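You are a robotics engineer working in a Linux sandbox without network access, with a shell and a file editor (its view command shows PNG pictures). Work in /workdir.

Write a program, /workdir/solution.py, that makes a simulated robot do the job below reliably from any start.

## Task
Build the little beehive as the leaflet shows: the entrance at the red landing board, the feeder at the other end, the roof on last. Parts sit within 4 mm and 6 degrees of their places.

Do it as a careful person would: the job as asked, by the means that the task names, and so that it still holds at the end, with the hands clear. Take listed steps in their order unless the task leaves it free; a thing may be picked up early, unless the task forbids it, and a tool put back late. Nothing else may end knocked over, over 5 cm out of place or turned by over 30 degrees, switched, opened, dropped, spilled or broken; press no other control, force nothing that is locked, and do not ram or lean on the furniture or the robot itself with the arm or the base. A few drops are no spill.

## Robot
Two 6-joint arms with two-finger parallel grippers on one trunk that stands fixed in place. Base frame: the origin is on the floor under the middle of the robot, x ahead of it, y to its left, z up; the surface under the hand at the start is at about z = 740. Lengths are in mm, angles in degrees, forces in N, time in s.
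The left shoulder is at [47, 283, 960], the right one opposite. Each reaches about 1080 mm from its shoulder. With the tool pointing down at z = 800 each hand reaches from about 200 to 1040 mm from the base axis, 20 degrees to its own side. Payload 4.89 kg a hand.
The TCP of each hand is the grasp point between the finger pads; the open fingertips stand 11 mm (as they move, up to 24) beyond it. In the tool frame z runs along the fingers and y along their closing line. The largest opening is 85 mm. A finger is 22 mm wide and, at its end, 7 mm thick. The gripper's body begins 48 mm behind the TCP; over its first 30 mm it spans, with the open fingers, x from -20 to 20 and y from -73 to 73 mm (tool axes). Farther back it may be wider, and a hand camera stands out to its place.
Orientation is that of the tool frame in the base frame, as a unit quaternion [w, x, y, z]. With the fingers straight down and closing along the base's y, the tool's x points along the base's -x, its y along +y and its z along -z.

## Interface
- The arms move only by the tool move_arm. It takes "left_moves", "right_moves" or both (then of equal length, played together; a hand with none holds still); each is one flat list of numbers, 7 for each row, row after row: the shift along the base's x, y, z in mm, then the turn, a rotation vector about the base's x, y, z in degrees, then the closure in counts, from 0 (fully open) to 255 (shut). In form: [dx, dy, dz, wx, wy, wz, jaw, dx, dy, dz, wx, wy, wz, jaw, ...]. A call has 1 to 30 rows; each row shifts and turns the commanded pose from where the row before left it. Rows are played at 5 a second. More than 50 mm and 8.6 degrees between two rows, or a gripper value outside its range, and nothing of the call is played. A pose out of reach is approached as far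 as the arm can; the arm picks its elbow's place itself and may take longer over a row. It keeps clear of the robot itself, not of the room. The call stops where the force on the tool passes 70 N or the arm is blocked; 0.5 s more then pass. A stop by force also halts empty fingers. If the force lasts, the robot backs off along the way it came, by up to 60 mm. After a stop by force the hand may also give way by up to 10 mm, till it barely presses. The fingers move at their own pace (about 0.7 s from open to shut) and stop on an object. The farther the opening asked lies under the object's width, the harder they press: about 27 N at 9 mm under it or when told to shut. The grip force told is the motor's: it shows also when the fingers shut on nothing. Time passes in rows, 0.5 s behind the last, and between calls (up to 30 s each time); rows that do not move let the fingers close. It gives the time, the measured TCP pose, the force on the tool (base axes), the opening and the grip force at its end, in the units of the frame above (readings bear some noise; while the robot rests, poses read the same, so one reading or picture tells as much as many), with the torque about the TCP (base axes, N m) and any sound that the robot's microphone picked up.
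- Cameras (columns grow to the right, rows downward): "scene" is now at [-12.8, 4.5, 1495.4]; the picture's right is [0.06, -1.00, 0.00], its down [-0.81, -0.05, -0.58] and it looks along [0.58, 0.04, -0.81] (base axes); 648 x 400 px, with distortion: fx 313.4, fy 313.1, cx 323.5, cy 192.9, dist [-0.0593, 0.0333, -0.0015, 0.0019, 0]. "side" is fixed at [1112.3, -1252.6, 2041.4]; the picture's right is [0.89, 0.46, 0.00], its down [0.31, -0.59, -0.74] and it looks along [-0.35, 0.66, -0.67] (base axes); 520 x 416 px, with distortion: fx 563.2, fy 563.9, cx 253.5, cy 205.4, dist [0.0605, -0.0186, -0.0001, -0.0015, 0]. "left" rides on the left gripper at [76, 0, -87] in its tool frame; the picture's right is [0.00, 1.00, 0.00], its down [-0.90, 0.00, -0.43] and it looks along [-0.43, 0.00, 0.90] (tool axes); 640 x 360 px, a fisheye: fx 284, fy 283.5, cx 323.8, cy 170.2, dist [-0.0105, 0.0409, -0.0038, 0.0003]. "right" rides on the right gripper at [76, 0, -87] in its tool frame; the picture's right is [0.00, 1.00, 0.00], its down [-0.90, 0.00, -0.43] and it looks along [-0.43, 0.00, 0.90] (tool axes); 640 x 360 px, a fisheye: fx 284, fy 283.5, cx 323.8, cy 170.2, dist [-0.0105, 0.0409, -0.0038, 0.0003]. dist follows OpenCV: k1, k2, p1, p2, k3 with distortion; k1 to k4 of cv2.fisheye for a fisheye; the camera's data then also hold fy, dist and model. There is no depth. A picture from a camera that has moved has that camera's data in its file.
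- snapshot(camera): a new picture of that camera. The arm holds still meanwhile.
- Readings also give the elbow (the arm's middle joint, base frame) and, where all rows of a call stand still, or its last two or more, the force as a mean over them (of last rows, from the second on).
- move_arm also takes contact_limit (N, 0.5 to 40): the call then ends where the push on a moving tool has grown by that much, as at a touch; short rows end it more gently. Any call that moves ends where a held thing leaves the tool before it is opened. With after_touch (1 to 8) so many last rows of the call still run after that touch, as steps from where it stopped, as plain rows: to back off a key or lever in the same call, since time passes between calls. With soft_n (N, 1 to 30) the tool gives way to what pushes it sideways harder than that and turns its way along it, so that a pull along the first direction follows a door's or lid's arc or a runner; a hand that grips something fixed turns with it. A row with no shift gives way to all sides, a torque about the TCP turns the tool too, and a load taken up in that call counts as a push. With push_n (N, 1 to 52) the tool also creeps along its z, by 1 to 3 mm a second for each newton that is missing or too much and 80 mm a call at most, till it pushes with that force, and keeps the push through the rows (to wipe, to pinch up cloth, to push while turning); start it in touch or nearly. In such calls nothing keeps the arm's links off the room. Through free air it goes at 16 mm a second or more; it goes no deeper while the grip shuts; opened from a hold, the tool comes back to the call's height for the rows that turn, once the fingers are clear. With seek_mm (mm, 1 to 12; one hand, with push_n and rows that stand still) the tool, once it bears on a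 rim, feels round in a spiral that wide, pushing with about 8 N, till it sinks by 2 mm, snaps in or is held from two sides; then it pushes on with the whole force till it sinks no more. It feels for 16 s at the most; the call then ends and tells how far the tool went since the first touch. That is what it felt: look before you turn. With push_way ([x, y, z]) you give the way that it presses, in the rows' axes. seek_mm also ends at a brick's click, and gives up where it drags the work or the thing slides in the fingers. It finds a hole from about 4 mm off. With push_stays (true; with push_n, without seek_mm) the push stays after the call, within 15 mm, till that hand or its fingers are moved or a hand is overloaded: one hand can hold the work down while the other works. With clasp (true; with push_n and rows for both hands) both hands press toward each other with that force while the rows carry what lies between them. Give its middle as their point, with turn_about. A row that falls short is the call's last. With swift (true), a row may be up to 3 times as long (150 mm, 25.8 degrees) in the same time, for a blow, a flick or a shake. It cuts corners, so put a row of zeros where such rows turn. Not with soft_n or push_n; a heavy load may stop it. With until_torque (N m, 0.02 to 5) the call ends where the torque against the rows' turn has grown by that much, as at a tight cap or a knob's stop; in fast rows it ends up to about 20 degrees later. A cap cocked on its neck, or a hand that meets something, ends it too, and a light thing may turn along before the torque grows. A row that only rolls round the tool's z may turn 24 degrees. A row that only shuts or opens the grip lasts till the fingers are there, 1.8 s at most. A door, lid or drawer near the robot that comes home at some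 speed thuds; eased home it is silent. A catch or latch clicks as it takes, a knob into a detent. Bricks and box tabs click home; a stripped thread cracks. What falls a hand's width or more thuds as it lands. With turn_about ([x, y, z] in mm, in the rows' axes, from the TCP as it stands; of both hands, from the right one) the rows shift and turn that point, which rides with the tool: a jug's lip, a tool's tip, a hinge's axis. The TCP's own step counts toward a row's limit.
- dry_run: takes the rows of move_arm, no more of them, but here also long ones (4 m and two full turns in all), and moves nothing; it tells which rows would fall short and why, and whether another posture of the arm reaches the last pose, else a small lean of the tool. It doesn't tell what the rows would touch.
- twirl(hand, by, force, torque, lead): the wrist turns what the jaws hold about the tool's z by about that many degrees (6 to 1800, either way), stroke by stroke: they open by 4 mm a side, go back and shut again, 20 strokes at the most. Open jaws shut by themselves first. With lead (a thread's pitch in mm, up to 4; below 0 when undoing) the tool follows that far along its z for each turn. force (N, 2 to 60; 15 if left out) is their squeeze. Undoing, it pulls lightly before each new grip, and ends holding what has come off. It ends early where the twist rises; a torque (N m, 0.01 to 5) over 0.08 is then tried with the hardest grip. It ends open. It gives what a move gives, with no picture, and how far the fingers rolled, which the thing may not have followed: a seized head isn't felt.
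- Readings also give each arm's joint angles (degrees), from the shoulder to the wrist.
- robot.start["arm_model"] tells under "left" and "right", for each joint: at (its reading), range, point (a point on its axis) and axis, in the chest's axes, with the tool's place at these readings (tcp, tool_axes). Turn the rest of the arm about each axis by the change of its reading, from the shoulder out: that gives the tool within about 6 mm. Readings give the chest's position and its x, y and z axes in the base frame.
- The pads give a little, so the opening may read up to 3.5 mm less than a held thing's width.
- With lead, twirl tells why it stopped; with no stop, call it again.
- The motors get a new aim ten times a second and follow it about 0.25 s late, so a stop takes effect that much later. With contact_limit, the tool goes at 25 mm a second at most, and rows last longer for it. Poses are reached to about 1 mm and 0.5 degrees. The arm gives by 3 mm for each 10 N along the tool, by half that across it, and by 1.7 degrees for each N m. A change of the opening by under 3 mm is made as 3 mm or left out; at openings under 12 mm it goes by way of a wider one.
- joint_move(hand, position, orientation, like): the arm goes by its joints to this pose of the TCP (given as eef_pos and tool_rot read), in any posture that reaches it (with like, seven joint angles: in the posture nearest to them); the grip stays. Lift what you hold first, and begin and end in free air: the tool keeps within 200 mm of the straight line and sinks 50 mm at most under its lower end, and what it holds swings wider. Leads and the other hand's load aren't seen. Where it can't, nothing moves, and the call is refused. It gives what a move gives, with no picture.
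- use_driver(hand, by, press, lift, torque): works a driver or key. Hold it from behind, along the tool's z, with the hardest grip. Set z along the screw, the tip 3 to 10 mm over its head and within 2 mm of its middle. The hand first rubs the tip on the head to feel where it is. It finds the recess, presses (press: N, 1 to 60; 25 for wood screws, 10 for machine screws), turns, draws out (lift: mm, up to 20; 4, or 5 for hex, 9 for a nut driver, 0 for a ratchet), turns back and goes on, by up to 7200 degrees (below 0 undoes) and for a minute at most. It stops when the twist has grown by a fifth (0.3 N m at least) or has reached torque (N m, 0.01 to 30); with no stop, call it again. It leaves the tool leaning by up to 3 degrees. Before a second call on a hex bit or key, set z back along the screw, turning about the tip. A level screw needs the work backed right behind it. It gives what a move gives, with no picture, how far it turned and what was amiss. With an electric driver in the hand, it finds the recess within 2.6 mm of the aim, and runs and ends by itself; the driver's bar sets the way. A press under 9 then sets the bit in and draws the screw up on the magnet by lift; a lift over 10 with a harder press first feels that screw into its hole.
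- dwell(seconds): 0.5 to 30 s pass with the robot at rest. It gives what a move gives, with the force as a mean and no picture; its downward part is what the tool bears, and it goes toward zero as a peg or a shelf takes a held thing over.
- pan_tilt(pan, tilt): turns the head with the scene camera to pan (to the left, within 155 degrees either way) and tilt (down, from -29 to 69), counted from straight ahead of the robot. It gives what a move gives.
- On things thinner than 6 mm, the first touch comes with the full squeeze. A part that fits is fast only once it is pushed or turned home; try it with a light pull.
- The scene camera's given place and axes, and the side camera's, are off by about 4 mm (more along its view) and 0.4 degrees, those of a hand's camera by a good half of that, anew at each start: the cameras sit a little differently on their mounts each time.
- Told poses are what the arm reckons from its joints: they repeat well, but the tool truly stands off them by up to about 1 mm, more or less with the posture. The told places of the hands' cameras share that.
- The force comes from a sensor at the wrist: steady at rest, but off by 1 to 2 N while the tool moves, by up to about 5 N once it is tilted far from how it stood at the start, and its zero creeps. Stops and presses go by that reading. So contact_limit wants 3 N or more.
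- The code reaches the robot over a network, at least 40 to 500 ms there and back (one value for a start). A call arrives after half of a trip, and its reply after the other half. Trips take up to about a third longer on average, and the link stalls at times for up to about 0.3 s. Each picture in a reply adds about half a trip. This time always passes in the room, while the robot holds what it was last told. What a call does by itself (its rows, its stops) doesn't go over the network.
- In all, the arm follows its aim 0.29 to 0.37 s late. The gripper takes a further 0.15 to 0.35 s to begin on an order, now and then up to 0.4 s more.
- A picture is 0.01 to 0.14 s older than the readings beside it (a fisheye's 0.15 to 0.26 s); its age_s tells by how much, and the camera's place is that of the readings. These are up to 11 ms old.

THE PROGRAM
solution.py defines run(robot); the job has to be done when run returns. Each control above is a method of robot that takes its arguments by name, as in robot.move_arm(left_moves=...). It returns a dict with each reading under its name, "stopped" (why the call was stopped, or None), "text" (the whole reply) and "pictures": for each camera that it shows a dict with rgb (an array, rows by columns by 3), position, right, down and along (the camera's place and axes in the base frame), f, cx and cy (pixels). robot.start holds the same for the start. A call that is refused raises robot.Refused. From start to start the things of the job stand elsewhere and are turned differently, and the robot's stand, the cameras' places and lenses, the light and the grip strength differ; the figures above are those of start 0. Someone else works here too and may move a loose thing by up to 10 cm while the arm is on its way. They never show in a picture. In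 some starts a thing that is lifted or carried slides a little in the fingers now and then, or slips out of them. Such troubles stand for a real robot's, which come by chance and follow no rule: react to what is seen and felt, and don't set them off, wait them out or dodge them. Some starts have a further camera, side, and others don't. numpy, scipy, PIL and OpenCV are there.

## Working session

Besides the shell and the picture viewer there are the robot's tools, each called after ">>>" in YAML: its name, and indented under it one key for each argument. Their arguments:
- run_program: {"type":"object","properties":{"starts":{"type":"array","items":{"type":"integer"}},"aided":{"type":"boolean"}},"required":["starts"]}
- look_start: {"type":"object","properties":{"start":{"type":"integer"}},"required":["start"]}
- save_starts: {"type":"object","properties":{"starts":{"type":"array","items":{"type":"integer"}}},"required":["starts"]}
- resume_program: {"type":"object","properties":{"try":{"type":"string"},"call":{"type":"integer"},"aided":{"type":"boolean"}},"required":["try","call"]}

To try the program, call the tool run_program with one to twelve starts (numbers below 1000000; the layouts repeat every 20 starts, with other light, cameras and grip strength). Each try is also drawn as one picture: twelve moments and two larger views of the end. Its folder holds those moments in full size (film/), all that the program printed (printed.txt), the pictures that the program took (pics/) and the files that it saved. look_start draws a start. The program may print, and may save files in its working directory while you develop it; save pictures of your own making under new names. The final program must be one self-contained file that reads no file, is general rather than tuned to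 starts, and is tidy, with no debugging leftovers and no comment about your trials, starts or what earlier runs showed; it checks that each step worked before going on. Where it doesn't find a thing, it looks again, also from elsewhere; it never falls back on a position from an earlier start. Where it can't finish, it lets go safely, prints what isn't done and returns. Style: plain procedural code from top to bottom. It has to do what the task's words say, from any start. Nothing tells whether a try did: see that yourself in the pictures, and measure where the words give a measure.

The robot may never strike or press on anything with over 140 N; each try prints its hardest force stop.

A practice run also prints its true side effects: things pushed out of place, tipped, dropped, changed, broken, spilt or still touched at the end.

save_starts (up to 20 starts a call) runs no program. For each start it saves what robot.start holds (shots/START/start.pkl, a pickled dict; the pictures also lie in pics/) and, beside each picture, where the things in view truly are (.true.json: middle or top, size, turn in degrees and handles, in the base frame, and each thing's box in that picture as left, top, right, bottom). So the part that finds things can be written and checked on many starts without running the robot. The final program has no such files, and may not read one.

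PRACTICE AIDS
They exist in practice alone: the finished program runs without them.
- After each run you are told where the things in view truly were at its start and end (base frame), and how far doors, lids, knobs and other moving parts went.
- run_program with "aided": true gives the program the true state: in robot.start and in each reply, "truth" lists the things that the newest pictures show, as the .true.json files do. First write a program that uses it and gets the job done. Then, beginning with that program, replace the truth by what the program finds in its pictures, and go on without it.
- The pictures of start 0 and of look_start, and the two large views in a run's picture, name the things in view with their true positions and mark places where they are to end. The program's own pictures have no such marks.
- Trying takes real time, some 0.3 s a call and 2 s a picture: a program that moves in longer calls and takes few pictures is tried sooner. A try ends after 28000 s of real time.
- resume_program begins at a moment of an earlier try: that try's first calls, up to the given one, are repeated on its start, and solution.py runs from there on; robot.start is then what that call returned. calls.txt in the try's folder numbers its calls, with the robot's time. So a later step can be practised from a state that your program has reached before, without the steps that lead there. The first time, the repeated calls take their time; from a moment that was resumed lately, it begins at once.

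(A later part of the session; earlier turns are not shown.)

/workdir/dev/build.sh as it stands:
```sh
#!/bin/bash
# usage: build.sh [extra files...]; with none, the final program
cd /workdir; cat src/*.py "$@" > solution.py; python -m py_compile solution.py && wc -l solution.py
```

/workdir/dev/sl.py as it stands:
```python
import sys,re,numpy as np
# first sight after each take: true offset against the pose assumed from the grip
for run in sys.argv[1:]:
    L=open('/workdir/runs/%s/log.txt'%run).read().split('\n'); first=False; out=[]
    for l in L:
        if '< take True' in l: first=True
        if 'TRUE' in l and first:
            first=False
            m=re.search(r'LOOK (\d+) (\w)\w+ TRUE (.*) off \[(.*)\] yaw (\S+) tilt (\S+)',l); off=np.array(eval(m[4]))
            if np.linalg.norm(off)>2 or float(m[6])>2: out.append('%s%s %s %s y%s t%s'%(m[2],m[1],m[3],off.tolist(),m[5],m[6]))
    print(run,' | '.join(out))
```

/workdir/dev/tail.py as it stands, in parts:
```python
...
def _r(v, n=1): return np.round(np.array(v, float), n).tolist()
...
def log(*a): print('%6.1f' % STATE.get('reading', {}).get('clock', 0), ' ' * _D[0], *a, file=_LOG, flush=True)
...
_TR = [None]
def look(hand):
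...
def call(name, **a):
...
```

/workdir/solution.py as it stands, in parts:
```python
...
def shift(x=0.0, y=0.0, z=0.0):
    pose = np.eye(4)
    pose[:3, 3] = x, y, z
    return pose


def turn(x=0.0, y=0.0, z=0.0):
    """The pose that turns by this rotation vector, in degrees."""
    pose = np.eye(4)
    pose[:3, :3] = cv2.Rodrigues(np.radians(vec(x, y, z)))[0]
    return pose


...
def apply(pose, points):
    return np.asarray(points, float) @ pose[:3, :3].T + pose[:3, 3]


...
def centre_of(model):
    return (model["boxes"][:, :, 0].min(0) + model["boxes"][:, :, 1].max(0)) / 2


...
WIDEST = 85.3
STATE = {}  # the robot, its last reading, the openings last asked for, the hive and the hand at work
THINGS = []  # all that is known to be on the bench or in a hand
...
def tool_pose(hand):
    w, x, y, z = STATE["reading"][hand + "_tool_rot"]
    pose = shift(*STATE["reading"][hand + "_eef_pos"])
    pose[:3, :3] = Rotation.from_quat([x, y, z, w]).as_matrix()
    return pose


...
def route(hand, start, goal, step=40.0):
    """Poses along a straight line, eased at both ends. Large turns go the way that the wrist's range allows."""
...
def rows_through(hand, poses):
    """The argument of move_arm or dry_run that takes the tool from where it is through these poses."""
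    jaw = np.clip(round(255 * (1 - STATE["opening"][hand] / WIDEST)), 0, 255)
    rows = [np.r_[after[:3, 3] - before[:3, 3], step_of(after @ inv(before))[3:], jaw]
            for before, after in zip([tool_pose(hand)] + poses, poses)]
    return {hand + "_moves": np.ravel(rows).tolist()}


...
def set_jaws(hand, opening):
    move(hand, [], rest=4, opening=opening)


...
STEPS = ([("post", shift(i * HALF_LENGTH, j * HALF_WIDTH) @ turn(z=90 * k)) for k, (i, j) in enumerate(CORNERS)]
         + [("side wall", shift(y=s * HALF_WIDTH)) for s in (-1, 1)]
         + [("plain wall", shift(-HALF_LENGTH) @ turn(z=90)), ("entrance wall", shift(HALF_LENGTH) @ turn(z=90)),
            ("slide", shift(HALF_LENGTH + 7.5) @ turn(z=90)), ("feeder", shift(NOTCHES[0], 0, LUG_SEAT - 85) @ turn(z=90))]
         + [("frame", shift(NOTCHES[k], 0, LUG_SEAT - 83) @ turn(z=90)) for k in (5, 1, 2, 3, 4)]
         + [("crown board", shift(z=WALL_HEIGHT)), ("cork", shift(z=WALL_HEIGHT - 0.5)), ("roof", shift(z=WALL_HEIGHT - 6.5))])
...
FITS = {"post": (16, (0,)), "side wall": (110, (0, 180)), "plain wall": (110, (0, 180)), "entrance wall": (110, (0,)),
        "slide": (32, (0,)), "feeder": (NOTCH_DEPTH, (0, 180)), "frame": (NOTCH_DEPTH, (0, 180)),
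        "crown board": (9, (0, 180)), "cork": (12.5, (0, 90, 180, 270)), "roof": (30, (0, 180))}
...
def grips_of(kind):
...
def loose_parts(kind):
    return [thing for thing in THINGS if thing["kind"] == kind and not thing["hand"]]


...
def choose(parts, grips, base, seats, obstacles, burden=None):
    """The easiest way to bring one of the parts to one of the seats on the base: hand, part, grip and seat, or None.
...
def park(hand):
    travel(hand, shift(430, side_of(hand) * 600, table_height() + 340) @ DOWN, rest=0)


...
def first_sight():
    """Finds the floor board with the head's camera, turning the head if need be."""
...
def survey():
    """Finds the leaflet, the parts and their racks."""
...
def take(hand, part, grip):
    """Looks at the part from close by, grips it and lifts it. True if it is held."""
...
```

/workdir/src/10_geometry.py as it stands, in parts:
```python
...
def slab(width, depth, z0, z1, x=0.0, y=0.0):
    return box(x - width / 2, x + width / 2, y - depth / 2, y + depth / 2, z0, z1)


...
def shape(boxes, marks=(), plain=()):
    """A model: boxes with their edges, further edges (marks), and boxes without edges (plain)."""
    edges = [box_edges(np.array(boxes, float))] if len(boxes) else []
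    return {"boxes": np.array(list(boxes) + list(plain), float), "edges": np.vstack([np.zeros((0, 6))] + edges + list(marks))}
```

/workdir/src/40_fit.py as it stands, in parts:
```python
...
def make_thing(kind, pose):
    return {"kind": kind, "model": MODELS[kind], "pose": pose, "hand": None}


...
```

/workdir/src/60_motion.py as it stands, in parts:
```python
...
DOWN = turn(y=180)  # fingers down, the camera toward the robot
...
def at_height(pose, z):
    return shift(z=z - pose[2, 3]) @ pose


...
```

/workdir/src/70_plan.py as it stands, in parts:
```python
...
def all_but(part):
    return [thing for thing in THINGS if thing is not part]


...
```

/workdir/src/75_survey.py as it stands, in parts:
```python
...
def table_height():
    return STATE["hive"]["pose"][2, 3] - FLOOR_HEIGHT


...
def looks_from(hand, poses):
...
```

```bash
cd /workdir; cp solution.py dev/solution_016.py; cp -r src dev/src_016; python dev/sl.py 013_start13 013_start15 013_start16 016_start42 016_start51 | sed 's/| [lr][0-9]* crown board \[[^]]*-[0-9][0-9]\.[0-9]\][^|]*//g' | cut -c1-600
cat > dev/x2.py <<'E'


def build_hive():
    STATE["hive"] = first_sight(); THINGS.append(STATE["hive"]); survey()
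    rng = np.random.default_rng(int(abs(STATE["robot"].start["left_eef_pos"][0]) * 10 + STATE["hive"]["pose"][0, 3] * 100))
    for kind in ("post", "post", "post", "post", "side wall", "side wall", "plain wall", "entrance wall", "feeder", "frame", "frame", "frame"):
        parts = [p for p in loose_parts(kind) if "done" not in p]
        if not parts: continue
        part = parts[rng.integers(len(parts))]; part["done"] = 1
        seat = next(s for k, s in STEPS if k == kind)
        option = choose([part], grips_of(kind), STATE["hive"], [seat @ turn(z=y) for y in FITS[kind][1]], [t for t in THINGS if t["kind"] != kind])
        if not option: continue
        hand, part, grip, _ = option
        globals()["lose"] = lambda part: None
        if not take(hand, part, grip): print(kind, "not taken"); continue
        n = int(rng.integers(0, 4)); T = tool_pose(hand)
        poses = route(hand, T, shift(z=170) @ T, 45)
        rows = np.reshape(rows_through(hand, poses)[hand + "_moves"], (-1, 7)); rows[n:, 6] = round(255 * (1 - (grip["width"] + 2.5) / WIDEST))
        call("move_arm", **{hand + "_moves": rows.ravel().tolist()})
        part.update(hand=None, pose=part["home"]); set_jaws(hand, WIDEST); look(hand)
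        c = apply(part["pose"], centre_of(part["model"])); t = min(_TR[0], key=lambda t: np.linalg.norm(c - t["centre"]))
        print(kind, n, t["name"][:8], _r(t["centre"] - c, 0), t["tilt"], end="; ")
    park(STATE["working"])
    return []
E
dev/build.sh dev/tail.py dev/x2.py
```

```text
013_start13 l50 notched side wall [-0.6, 0.4, 2.3] y179.8 t0 
013_start15 l20 grooved post [0.3, 0.8, -4.0] y0.2 t1 | l53 plain end wall [0.1, -0.2, 2.3] y179.5 t0 | r61 entrance wall [-2.2, -0.8, 1.9] y0.5 t0 | r90 comb frame [0.1, 0.0, -3.0] y-90.2 t0
013_start16 r57 syrup feeder [-0.7, -0.5, 3.0] y90.2 t0 
016_start42 l21 grooved post [0.7, -0.0, 2.0] y0.7 t1 | l26 grooved post [-0.4, 0.4, -18.7] y0.1 t0 | l31 grooved post [-0.3, 0.7, 1.9] y-0.1 t0 | l45 notched side wall [0.7, 0.8, 2.1] y-179.7 t1 | l50 notched side wall [-0.1, 1.4, 1.5] y-179.7 t0 | l55 plain end wall [-0.7, 0.1, 2.5] y-179.7 t0 | r72 comb frame [-109.4, -1.1, -160.1] y-10.7 t0
016_start51 l36 grooved post [-0.2, 0.9, -2.6] y0.1 t1 | r98 comb frame [0.5, 0.2, -4.6] y-90.2 t0 | r108 crown board [0.2, -6.9, -118.6] y179.7 t0 | r121 crown board [1.1, 0.1, -7.9] y-179.8 t1 
1521 solution.py
```

>>> run_program:
  starts: [4,5,6,19,10,18]
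  aided: true

```text
start 4: the program ran to its end; ended at 364 s after 167 calls; force stops 0; side effects: none; picture: runs/017_start4/film.png
truly, at the start (base frame, mm): grooved post middle [470.0, 130.0, 810.0], turned -90.0 degrees; grooved post middle [470.0, 72.0, 810.0], turned -90.0 degrees; grooved post middle [470.0, 14.0, 810.0], turned -90.0 degrees; grooved post middle [470.0, -44.0, 810.0], turned -90.0 degrees; notched side wall middle [752.0, 318.0, 803.0], turned -90.0 degrees; notched side wall middle [710.0, 318.0, 803.0], turned -90.0 degrees; plain end wall middle [668.0, 388.0, 803.0], turned -90.0 degrees; entrance wall middle [663.0, 248.0, 803.0], turned -90.0 degrees; entrance slide middle [470.0, -86.0, 781.0], turned 0.0 degrees; syrup feeder middle [702.0, -225.0, 799.0], turned -90.0 degrees; comb frame middle [702.0, -261.0, 800.0], turned -90.0 degrees; comb frame middle [702.0, -297.0, 800.0], turned -90.0 degrees; comb frame middle [702.0, -333.0, 800.0], turned -90.0 degrees; comb frame middle [702.0, -369.0, 800.0], turned -90.0 degrees; comb frame middle [702.0, -405.0, 800.0], turned -90.0 degrees; crown board middle [507.0, -315.0, 752.0], turned -95.0 degrees
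truly, at the end (base frame, mm): grooved post middle [514.0, 81.0, 754.0], turned -175.0 degrees; grooved post middle [470.0, 72.0, 810.0], turned -89.0 degrees; grooved post middle [470.0, 14.0, 810.0], turned -91.0 degrees; grooved post middle [470.0, -43.0, 810.0], turned -91.0 degrees; notched side wall middle [752.0, 315.0, 803.0], turned -90.0 degrees; notched side wall middle [710.0, 318.0, 803.0], turned -90.0 degrees; plain end wall middle [669.0, 399.0, 803.0], turned -90.0 degrees; entrance wall middle [626.0, 235.0, 776.0], turned -69.0 degrees; entrance slide middle [470.0, -86.0, 781.0], turned 0.0 degrees; syrup feeder middle [695.0, -229.0, 803.0], turned -87.0 degrees; comb frame middle [702.0, -261.0, 800.0], turned -89.0 degrees; comb frame middle [697.0, -298.0, 800.0], turned -90.0 degrees; comb frame middle [702.0, -333.0, 800.0], turned -90.0 degrees; comb frame middle [702.0, -369.0, 800.0], turned -90.0 degrees; comb frame middle [700.0, -405.0, 800.0], turned -90.0 degrees; crown board middle [507.0, -315.0, 752.0], turned -95.0 degrees
post 2 grooved  [0.0, -58.0, 1.0] 0; post 0 grooved  [0.0, 1.0, 0.0] 0; post 0 grooved  [0.0, -0.0, 1.0] 0; post 0 grooved  [0.0, -0.0, 1.0] 0; side wall 0 notched  [-1.0, 0.0, 1.0] 0; side wall 3 notched  [0.0, -3.0, 1.0] 0; plain wall 0 plain en [0.0, 12.0, 2.0] 0; entrance wall 2 entrance [-38.0, -12.0, -28.0] 87; feeder 3 syrup fe [-7.0, -5.0, 5.0] 4; frame 3 comb fra [-5.0, -1.0, 1.0] 0; frame 3 comb fra [-2.0, 0.0, 1.0] 0; The hive is built.

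start 5: the program ran to its end; ended at 397 s after 173 calls; force stops 0; side effects: none; picture: runs/017_start5/film.png
truly, at the start (base frame, mm): grooved post middle [370.0, 130.0, 810.0], turned -90.0 degrees; grooved post middle [370.0, 72.0, 810.0], turned -90.0 degrees; grooved post middle [370.0, 14.0, 810.0], turned -90.0 degrees; grooved post middle [370.0, -44.0, 810.0], turned -90.0 degrees; notched side wall middle [652.0, 318.0, 803.0], turned -90.0 degrees; notched side wall middle [610.0, 318.0, 803.0], turned -90.0 degrees; plain end wall middle [568.0, 388.0, 803.0], turned -90.0 degrees; entrance wall middle [563.0, 248.0, 803.0], turned -90.0 degrees; entrance slide middle [370.0, -86.0, 781.0], turned 0.0 degrees; syrup feeder middle [602.0, -225.0, 799.0], turned -90.0 degrees; comb frame middle [602.0, -261.0, 800.0], turned -90.0 degrees; comb frame middle [602.0, -297.0, 800.0], turned -90.0 degrees; comb frame middle [602.0, -333.0, 800.0], turned -90.0 degrees; comb frame middle [602.0, -369.0, 800.0], turned -90.0 degrees; comb frame middle [602.0, -405.0, 800.0], turned -90.0 degrees; crown board middle [406.0, -321.0, 752.0], turned -95.0 degrees
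truly, at the end (base frame, mm): grooved post middle [474.0, 178.0, 754.0], turned -64.0 degrees; grooved post middle [354.0, 89.0, 772.0], turned -80.0 degrees; grooved post middle [370.0, 14.0, 810.0], turned -90.0 degrees; grooved post middle [354.0, -42.0, 772.0], turned 92.0 degrees; notched side wall middle [652.0, 322.0, 803.0], turned -90.0 degrees; notched side wall middle [613.0, 331.0, 803.0], turned -102.0 degrees; plain end wall middle [545.0, 389.0, 815.0], turned -90.0 degrees; entrance wall middle [563.0, 248.0, 803.0], turned -90.0 degrees; entrance slide middle [370.0, -86.0, 781.0], turned 0.0 degrees; syrup feeder middle [591.0, -226.0, 798.0], turned -90.0 degrees; comb frame middle [602.0, -261.0, 800.0], turned -90.0 degrees; comb frame middle [609.0, -297.0, 800.0], turned -90.0 degrees; comb frame middle [602.0, -333.0, 800.0], turned -90.0 degrees; comb frame middle [606.0, -369.0, 800.0], turned -90.0 degrees; comb frame middle [603.0, -405.0, 800.0], turned -90.0 degrees; crown board middle [406.0, -321.0, 752.0], turned -95.0 degrees
post 3 grooved  [-16.0, 3.0, -37.0] 90; post 2 grooved  [0.0, -58.0, 1.0] 0; post 3 grooved  [-16.0, 17.0, -37.0] 90; post 0 grooved  [-0.0, 0.0, 2.0] 0; side wall 0 notched  [-0.0, 4.0, 2.0] 0; side wall 3 notched  [3.0, 13.0, 2.0] 0; plain wall 0 plain en [-24.0, 1.0, 14.0] 28; entrance wall not taken
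feeder 1 syrup fe [-11.0, -1.0, 0.0] 1; frame 1 comb fra [4.0, 0.0, 1.0] 0; frame 3 comb fra [7.0, 0.0, 1.0] 0; frame 1 comb fra [1.0, -0.0, 2.0] 0; The hive is built.

start 6: the program ran to its end; ended at 374 s after 169 calls; force stops 0; side effects: none; picture: runs/017_start6/film.png
truly, at the start (base frame, mm): grooved post middle [320.0, 130.0, 810.0], turned -90.0 degrees; grooved post middle [320.0, 72.0, 810.0], turned -90.0 degrees; grooved post middle [320.0, 14.0, 810.0], turned -90.0 degrees; grooved post middle [320.0, -44.0, 810.0], turned -90.0 degrees; notched side wall middle [602.0, 318.0, 803.0], turned -90.0 degrees; notched side wall middle [560.0, 318.0, 803.0], turned -90.0 degrees; plain end wall middle [518.0, 388.0, 803.0], turned -90.0 degrees; entrance wall middle [513.0, 248.0, 803.0], turned -90.0 degrees; entrance slide middle [320.0, -86.0, 781.0], turned 0.0 degrees; syrup feeder middle [552.0, -225.0, 799.0], turned -90.0 degrees; comb frame middle [552.0, -261.0, 800.0], turned -90.0 degrees; comb frame middle [552.0, -297.0, 800.0], turned -90.0 degrees; comb frame middle [552.0, -333.0, 800.0], turned -90.0 degrees; comb frame middle [552.0, -369.0, 800.0], turned -90.0 degrees; comb frame middle [552.0, -405.0, 800.0], turned -90.0 degrees; crown board middle [355.0, -329.0, 752.0], turned -84.0 degrees
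truly, at the end (base frame, mm): grooved post middle [357.0, 162.0, 773.0], turned -98.0 degrees; grooved post middle [350.0, 92.0, 771.0], turned -41.0 degrees; grooved post middle [368.0, 55.0, 776.0], turned -140.0 degrees; grooved post middle [377.0, -56.0, 754.0], turned -177.0 degrees; notched side wall middle [606.0, 318.0, 803.0], turned -90.0 degrees; notched side wall middle [556.0, 319.0, 803.0], turned -90.0 degrees; plain end wall middle [522.0, 389.0, 803.0], turned -90.0 degrees; entrance wall middle [513.0, 251.0, 803.0], turned -90.0 degrees; entrance slide middle [320.0, -86.0, 781.0], turned 0.0 degrees; syrup feeder middle [553.0, -225.0, 799.0], turned -90.0 degrees; comb frame middle [552.0, -261.0, 800.0], turned -90.0 degrees; comb frame middle [548.0, -297.0, 800.0], turned -90.0 degrees; comb frame middle [551.0, -333.0, 800.0], turned -90.0 degrees; comb frame middle [552.0, -369.0, 800.0], turned -90.0 degrees; comb frame middle [562.0, -411.0, 801.0], turned -90.0 degrees; crown board middle [355.0, -329.0, 752.0], turned -84.0 degrees
post 1 grooved  [-1.0, 58.0, 1.0] 0; post 1 grooved  [32.0, 26.0, -34.0] 87; post 0 grooved  [38.0, 31.0, -36.0] 87; post 0 entrance [0.0, -41.0, -28.0] 2; side wall 1 notched  [-4.0, 1.0, 2.0] 5; side wall not taken
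plain wall 3 plain en [3.0, 1.0, 1.0] 5; entrance wall 2 entrance [1.0, 3.0, -0.0] 0; feeder 1 syrup fe [0.0, 0.0, 1.0] 0; frame 1 comb fra [-4.0, 0.0, 1.0] 0; frame 0 comb fra [-1.0, 0.0, 1.0] 0; frame 3 comb fra [10.0, -6.0, 2.0] 9; The hive is built.

start 19: the program ran to its end; ended at 406 s after 178 calls; force stops 0; side effects: none; picture: runs/017_start19/film.png
truly, at the start (base frame, mm): grooved post middle [370.0, 130.0, 810.0], turned -90.0 degrees; grooved post middle [370.0, 72.0, 810.0], turned -90.0 degrees; grooved post middle [370.0, 14.0, 810.0], turned -90.0 degrees; grooved post middle [370.0, -44.0, 810.0], turned -90.0 degrees; notched side wall middle [652.0, 318.0, 803.0], turned -90.0 degrees; notched side wall middle [610.0, 318.0, 803.0], turned -90.0 degrees; plain end wall middle [568.0, 388.0, 803.0], turned -90.0 degrees; entrance wall middle [563.0, 248.0, 803.0], turned -90.0 degrees; entrance slide middle [370.0, -86.0, 781.0], turned 0.0 degrees; syrup feeder middle [706.0, -208.0, 787.0], turned 175.0 degrees; comb frame middle [602.0, -261.0, 800.0], turned -90.0 degrees; comb frame middle [602.0, -297.0, 800.0], turned -90.0 degrees; comb frame middle [602.0, -333.0, 800.0], turned -90.0 degrees; comb frame middle [602.0, -369.0, 800.0], turned -90.0 degrees; comb frame middle [602.0, -405.0, 800.0], turned -90.0 degrees; crown board middle [415.0, -355.0, 752.0], turned -91.0 degrees
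truly, at the end (base frame, mm): grooved post middle [370.0, 130.0, 810.0], turned -90.0 degrees; grooved post middle [413.0, 54.0, 775.0], turned -125.0 degrees; grooved post middle [370.0, 14.0, 810.0], turned -83.0 degrees; grooved post middle [422.0, -52.0, 754.0], turned -170.0 degrees; notched side wall middle [656.0, 311.0, 803.0], turned -90.0 degrees; notched side wall middle [610.0, 327.0, 803.0], turned -90.0 degrees; plain end wall middle [569.0, 380.0, 803.0], turned -90.0 degrees; entrance wall middle [567.0, 252.0, 803.0], turned -90.0 degrees; entrance slide middle [370.0, -86.0, 781.0], turned 0.0 degrees; syrup feeder middle [742.0, -247.0, 752.0], turned 26.0 degrees; comb frame middle [602.0, -261.0, 800.0], turned -90.0 degrees; comb frame middle [600.0, -297.0, 800.0], turned -90.0 degrees; comb frame middle [600.0, -333.0, 800.0], turned -90.0 degrees; comb frame middle [602.0, -369.0, 800.0], turned -90.0 degrees; comb frame middle [602.0, -405.0, 800.0], turned -90.0 degrees; crown board middle [415.0, -355.0, 752.0], turned -91.0 degrees
post 1 grooved  [0.0, -0.0, 1.0] 0; post 1 grooved  [0.0, 0.0, 1.0] 0; post 2 grooved  [1.0, -58.0, 1.0] 0; post 3 entrance [1.0, -41.0, -28.0] 4; side wall 0 notched  [1.0, 10.0, 1.0] 0; side wall 3 notched  [5.0, -6.0, 2.0] 5; plain wall 0 plain en [0.0, -8.0, 2.0] 0; entrance wall 0 entrance [4.0, 5.0, -1.0] 5; feeder 2 syrup fe [37.0, -39.0, -35.0] 90; frame 1 comb fra [-2.0, -1.0, 0.0] 0; frame 1 comb fra [1.0, -1.0, 1.0] 0; frame 2 comb fra [-2.0, -1.0, 0.0] 0; The hive is built.

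start 10: the program ran to its end; ended at 310 s after 150 calls; force stops 0; side effects: mh post3 on the floor; picture: runs/017_start10/film.png
truly, at the start (base frame, mm): grooved post middle [470.0, 130.0, 810.0], turned -90.0 degrees; grooved post middle [470.0, 72.0, 810.0], turned -90.0 degrees; grooved post middle [470.0, 14.0, 810.0], turned -90.0 degrees; grooved post middle [470.0, -44.0, 810.0], turned -90.0 degrees; notched side wall middle [752.0, 318.0, 803.0], turned -90.0 degrees; notched side wall middle [710.0, 318.0, 803.0], turned -90.0 degrees; plain end wall middle [668.0, 388.0, 803.0], turned -90.0 degrees; entrance wall middle [663.0, 248.0, 803.0], turned -90.0 degrees; entrance slide middle [470.0, -86.0, 781.0], turned 0.0 degrees; syrup feeder middle [702.0, -225.0, 799.0], turned -90.0 degrees; comb frame middle [702.0, -261.0, 800.0], turned -90.0 degrees; comb frame middle [702.0, -297.0, 800.0], turned -90.0 degrees; comb frame middle [702.0, -333.0, 800.0], turned -90.0 degrees; comb frame middle [702.0, -369.0, 800.0], turned -90.0 degrees; comb frame middle [702.0, -405.0, 800.0], turned -90.0 degrees; crown board middle [518.0, -332.0, 752.0], turned -86.0 degrees
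truly, at the end (base frame, mm): grooved post middle [479.0, 132.0, 772.0], turned -57.0 degrees; grooved post middle [469.0, 72.0, 810.0], turned -90.0 degrees; grooved post middle [288.0, 168.0, 14.0], turned 175.0 degrees; grooved post middle [470.0, -44.0, 810.0], turned -88.0 degrees; notched side wall middle [794.0, 340.0, 765.0], turned -95.0 degrees; notched side wall middle [714.0, 319.0, 803.0], turned -90.0 degrees; plain end wall middle [668.0, 358.0, 804.0], turned -122.0 degrees; entrance wall middle [667.0, 247.0, 803.0], turned -90.0 degrees; entrance slide middle [470.0, -86.0, 781.0], turned 0.0 degrees; syrup feeder middle [703.0, -215.0, 803.0], turned -81.0 degrees; comb frame middle [702.0, -261.0, 800.0], turned -90.0 degrees; comb frame middle [700.0, -297.0, 800.0], turned -90.0 degrees; comb frame middle [702.0, -333.0, 800.0], turned -90.0 degrees; comb frame middle [702.0, -369.0, 800.0], turned -90.0 degrees; comb frame middle [699.0, -405.0, 800.0], turned -90.0 degrees; crown board middle [518.0, -332.0, 752.0], turned -86.0 degrees
post 3 grooved  [9.0, 1.0, -37.0] 90; post 0 grooved  [-1.0, -1.0, 1.0] 0; post 2 grooved  [-0.0, -0.0, 0.0] 0; post 2 grooved  [-1.0, -58.0, 1.0] 0; side wall 3 notched  [-46.0, 1.0, 1.0] 5; side wall not taken
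plain wall 2 plain en [-1.0, -29.0, 2.0] 31; entrance wall not taken
feeder 2 syrup fe [1.0, 11.0, 4.0] 4; frame 1 comb fra [-3.0, -0.0, 0.0] 0; frame 0 comb fra [-2.0, -1.0, 0.0] 0; The hive is built.

start 18: the program ran to its end; ended at 332 s after 166 calls; force stops 0; side effects: none; picture: runs/017_start18/film.png
truly, at the start (base frame, mm): grooved post middle [370.0, 80.0, 810.0], turned -90.0 degrees; grooved post middle [370.0, 22.0, 810.0], turned -90.0 degrees; grooved post middle [370.0, -36.0, 810.0], turned -90.0 degrees; grooved post middle [370.0, -94.0, 810.0], turned -90.0 degrees; notched side wall middle [652.0, 268.0, 803.0], turned -90.0 degrees; notched side wall middle [610.0, 268.0, 803.0], turned -90.0 degrees; plain end wall middle [568.0, 338.0, 803.0], turned -90.0 degrees; entrance wall middle [563.0, 198.0, 803.0], turned -90.0 degrees; entrance slide middle [370.0, -136.0, 781.0], turned 0.0 degrees; syrup feeder middle [602.0, -275.0, 799.0], turned -90.0 degrees; comb frame middle [602.0, -311.0, 800.0], turned -90.0 degrees; comb frame middle [602.0, -347.0, 800.0], turned -90.0 degrees; comb frame middle [602.0, -383.0, 800.0], turned -90.0 degrees; comb frame middle [602.0, -419.0, 800.0], turned -90.0 degrees; comb frame middle [602.0, -455.0, 800.0], turned -90.0 degrees; crown board middle [418.0, -412.0, 752.0], turned -88.0 degrees
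truly, at the end (base frame, mm): grooved post middle [369.0, 80.0, 810.0], turned -90.0 degrees; grooved post middle [408.0, 32.0, 775.0], turned -58.0 degrees; grooved post middle [371.0, -36.0, 810.0], turned -91.0 degrees; grooved post middle [371.0, -94.0, 810.0], turned -87.0 degrees; notched side wall middle [706.0, 269.0, 763.0], turned -92.0 degrees; notched side wall middle [606.0, 268.0, 803.0], turned -90.0 degrees; plain end wall middle [568.0, 330.0, 803.0], turned -90.0 degrees; entrance wall middle [567.0, 182.0, 815.0], turned -96.0 degrees; entrance slide middle [370.0, -136.0, 781.0], turned 0.0 degrees; syrup feeder middle [607.0, -275.0, 799.0], turned -90.0 degrees; comb frame middle [602.0, -312.0, 800.0], turned -90.0 degrees; comb frame middle [602.0, -347.0, 800.0], turned -90.0 degrees; comb frame middle [596.0, -390.0, 804.0], turned -85.0 degrees; comb frame middle [602.0, -419.0, 800.0], turned -90.0 degrees; comb frame middle [598.0, -456.0, 800.0], turned -90.0 degrees; crown board middle [418.0, -412.0, 752.0], turned -88.0 degrees
post 3 grooved  [1.0, 0.0, 1.0] 0; post 0 grooved  [-0.0, -1.0, 1.0] 0; post 1 grooved  [39.0, 10.0, -33.0] 87; post 3 grooved  [0.0, 1.0, 1.0] 0; side wall 2 notched  [-46.0, 0.0, 1.0] 5; side wall not taken
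plain wall 1 plain en [-0.0, -7.0, 2.0] 0; entrance wall 1 entrance [4.0, -16.0, 12.0] 14; feeder 2 syrup fe [5.0, 0.0, 1.0] 0; frame 3 comb fra [-6.0, -7.0, 5.0] 4; frame not taken
frame 1 comb fra [-4.0, -1.0, 1.0] 0; The hive is built.
```

```bash
cd /workdir; dev/build.sh; python - <<'E'
import cv2,numpy as np
ims=[cv2.imread('/workdir/runs/017_start%d/film.png'%s)[600:,:640] for s in (4,5,6,19,10,18)]
cv2.imwrite('/workdir/v/a.png',np.vstack([np.hstack(ims[:3]),np.hstack(ims[3:])]))
E
ls runs/017_start5/film | head -20
```

```text
1411 solution.py
00_0s.png
01_21s.png
02_44s.png
03_75s.png
04_113s.png
05_134s.png
06_162s.png
07_192s.png
08_229s.png
09_292s.png
10_344s.png
11_397s.png
```

View /workdir/v/a.png

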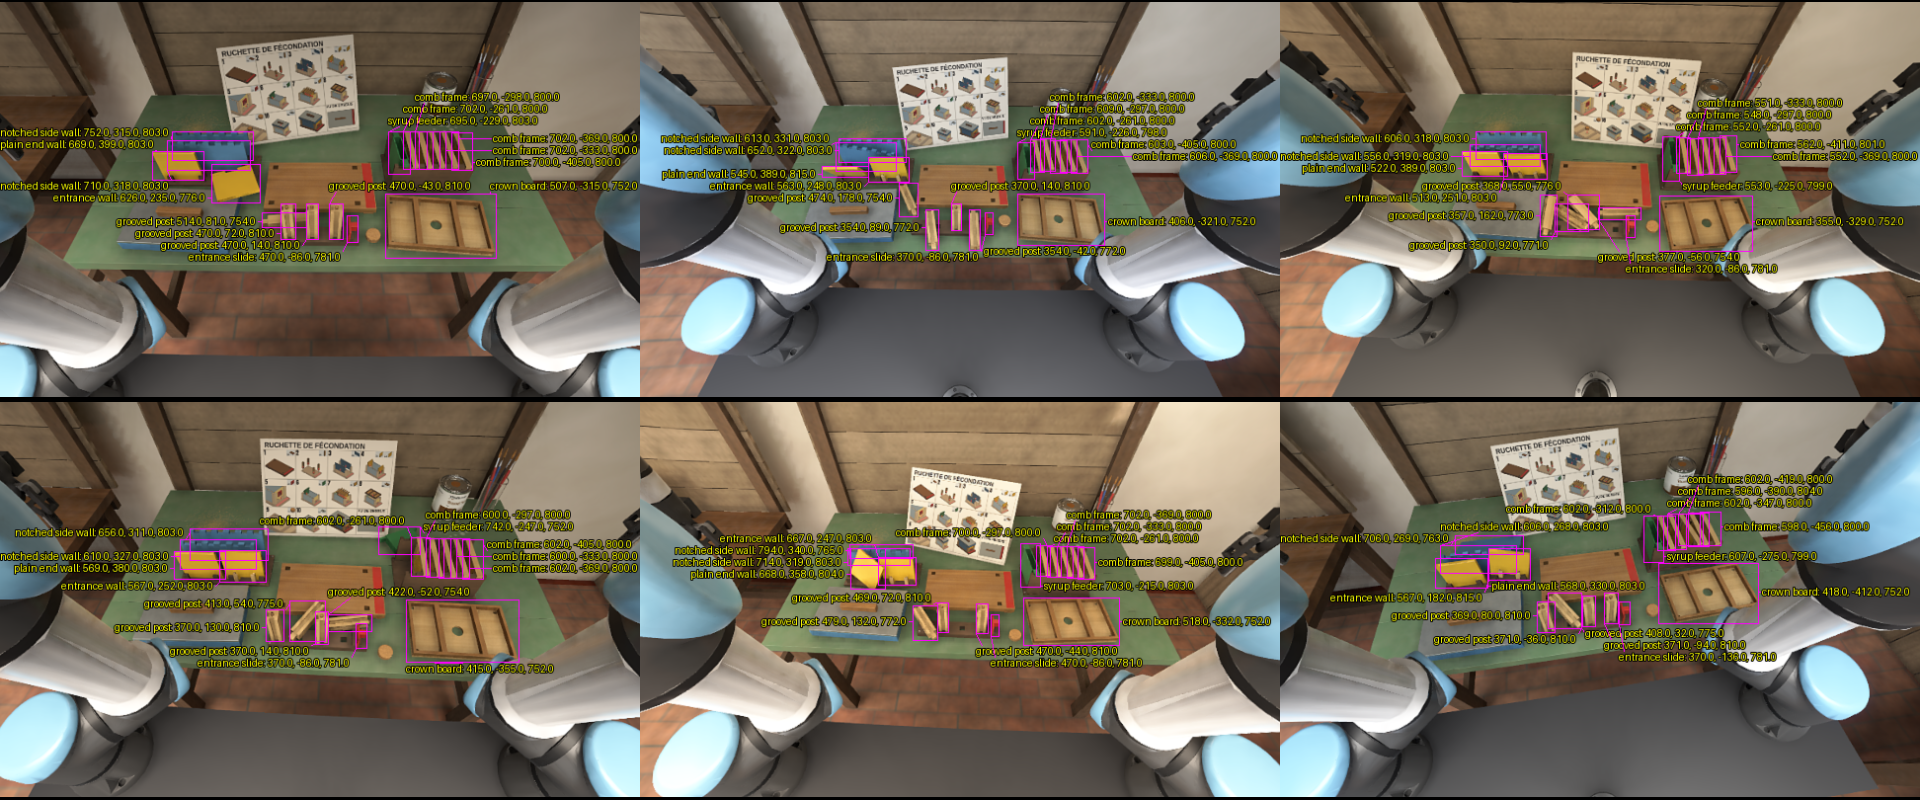

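```bash
cd /workdir; cat > dev/x3.py <<'E'


def build_hive():
    STATE["hive"] = first_sight(); THINGS.append(STATE["hive"]); survey()
    rng = np.random.default_rng(int(abs(STATE["robot"].start["left_eef_pos"][0]) * 10 + STATE["hive"]["pose"][0, 3] * 100))
    globals()["lose"] = lambda part: None
    posts = sorted(loose_parts("post"), key=lambda p: p["pose"][1, 3])
    end = ("plain wall", "entrance wall")[rng.integers(2)]
    todo = [posts[0], posts[-1]] + [loose_parts(k)[rng.integers(len(loose_parts(k)))] for k in ("cork", end, "side wall", "frame", "feeder")]
    for part in todo:
        kind = part["kind"]
        seat = next(s for k, s in STEPS if k == kind)
        option = choose([part], grips_of(kind), STATE["hive"], [seat @ turn(z=y) for y in FITS[kind][1]], [t for t in THINGS if t["kind"] != kind])
        if not option: continue
        hand, part, grip, _ = option
        if not take(hand, part, grip): continue
        look(hand); old = [t for t in _TR[0]]
        c = apply(tool_pose(hand) @ part["pose"], centre_of(part["model"])); me = min(old, key=lambda t: np.linalg.norm(c - t["centre"]))
        n = int(rng.integers(1, 4)); T = tool_pose(hand)
        rows = np.reshape(rows_through(hand, route(hand, T, shift(z=170) @ T, 45))[hand + "_moves"], (-1, 7)); rows[n:, 6] = round(255 * (1 - (grip["width"] + 2) / WIDEST))
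        call("move_arm", **{hand + "_moves": rows.ravel().tolist()})
        part.update(hand=None, pose=part["home"]); set_jaws(hand, WIDEST)
        x, y = part["pose"][:2, 3]
        above = at_height(shift(max(x, STATE["hive"]["pose"][0, 3] - 110), y), table_height() + 320)
        THINGS[:] = all_but(part); a = _N[0] + 1
        looks_from(hand, [above @ turn(z=yaw) @ DOWN for yaw in (70, 0, -70)]); b = _N[0] + 1
        moved = [t for t in _TR[0] if t["name"] == me["name"] and all(np.linalg.norm(np.subtract(t["centre"], o["centre"])) > 3 for o in old)]
        t = min(moved, key=lambda t: np.linalg.norm(c - t["centre"])) if moved and kind != "cork" else dict(centre=c - (0, 0, 25), yaw=0, tilt=-1)
        middle = shift(*t["centre"])
        if t["centre"][2] > 700:
            THINGS.append(dict(make_thing("rack", middle), model=shape([], plain=[slab(120, 120, -50, 60 if t["tilt"] < 60 else 25)])))
            looks_from(hand, [middle @ turn(z=yaw) @ turn(y=-20) @ DOWN @ shift(z=-140) for yaw in (135, 45, -45, -135)]); THINGS.pop()
        log("CASE", repr((kind, a, b, _N[0] + 1, _r(t["centre"]), t["yaw"], t["tilt"], _r(part["pose"][:3, 3]))))
        if 0 <= t["tilt"] < 3 or kind == "cork": THINGS.append(part)
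    park(STATE["working"])
    return []
E
dev/build.sh dev/tail.py dev/x3.py
```

```text
1533 solution.py
```

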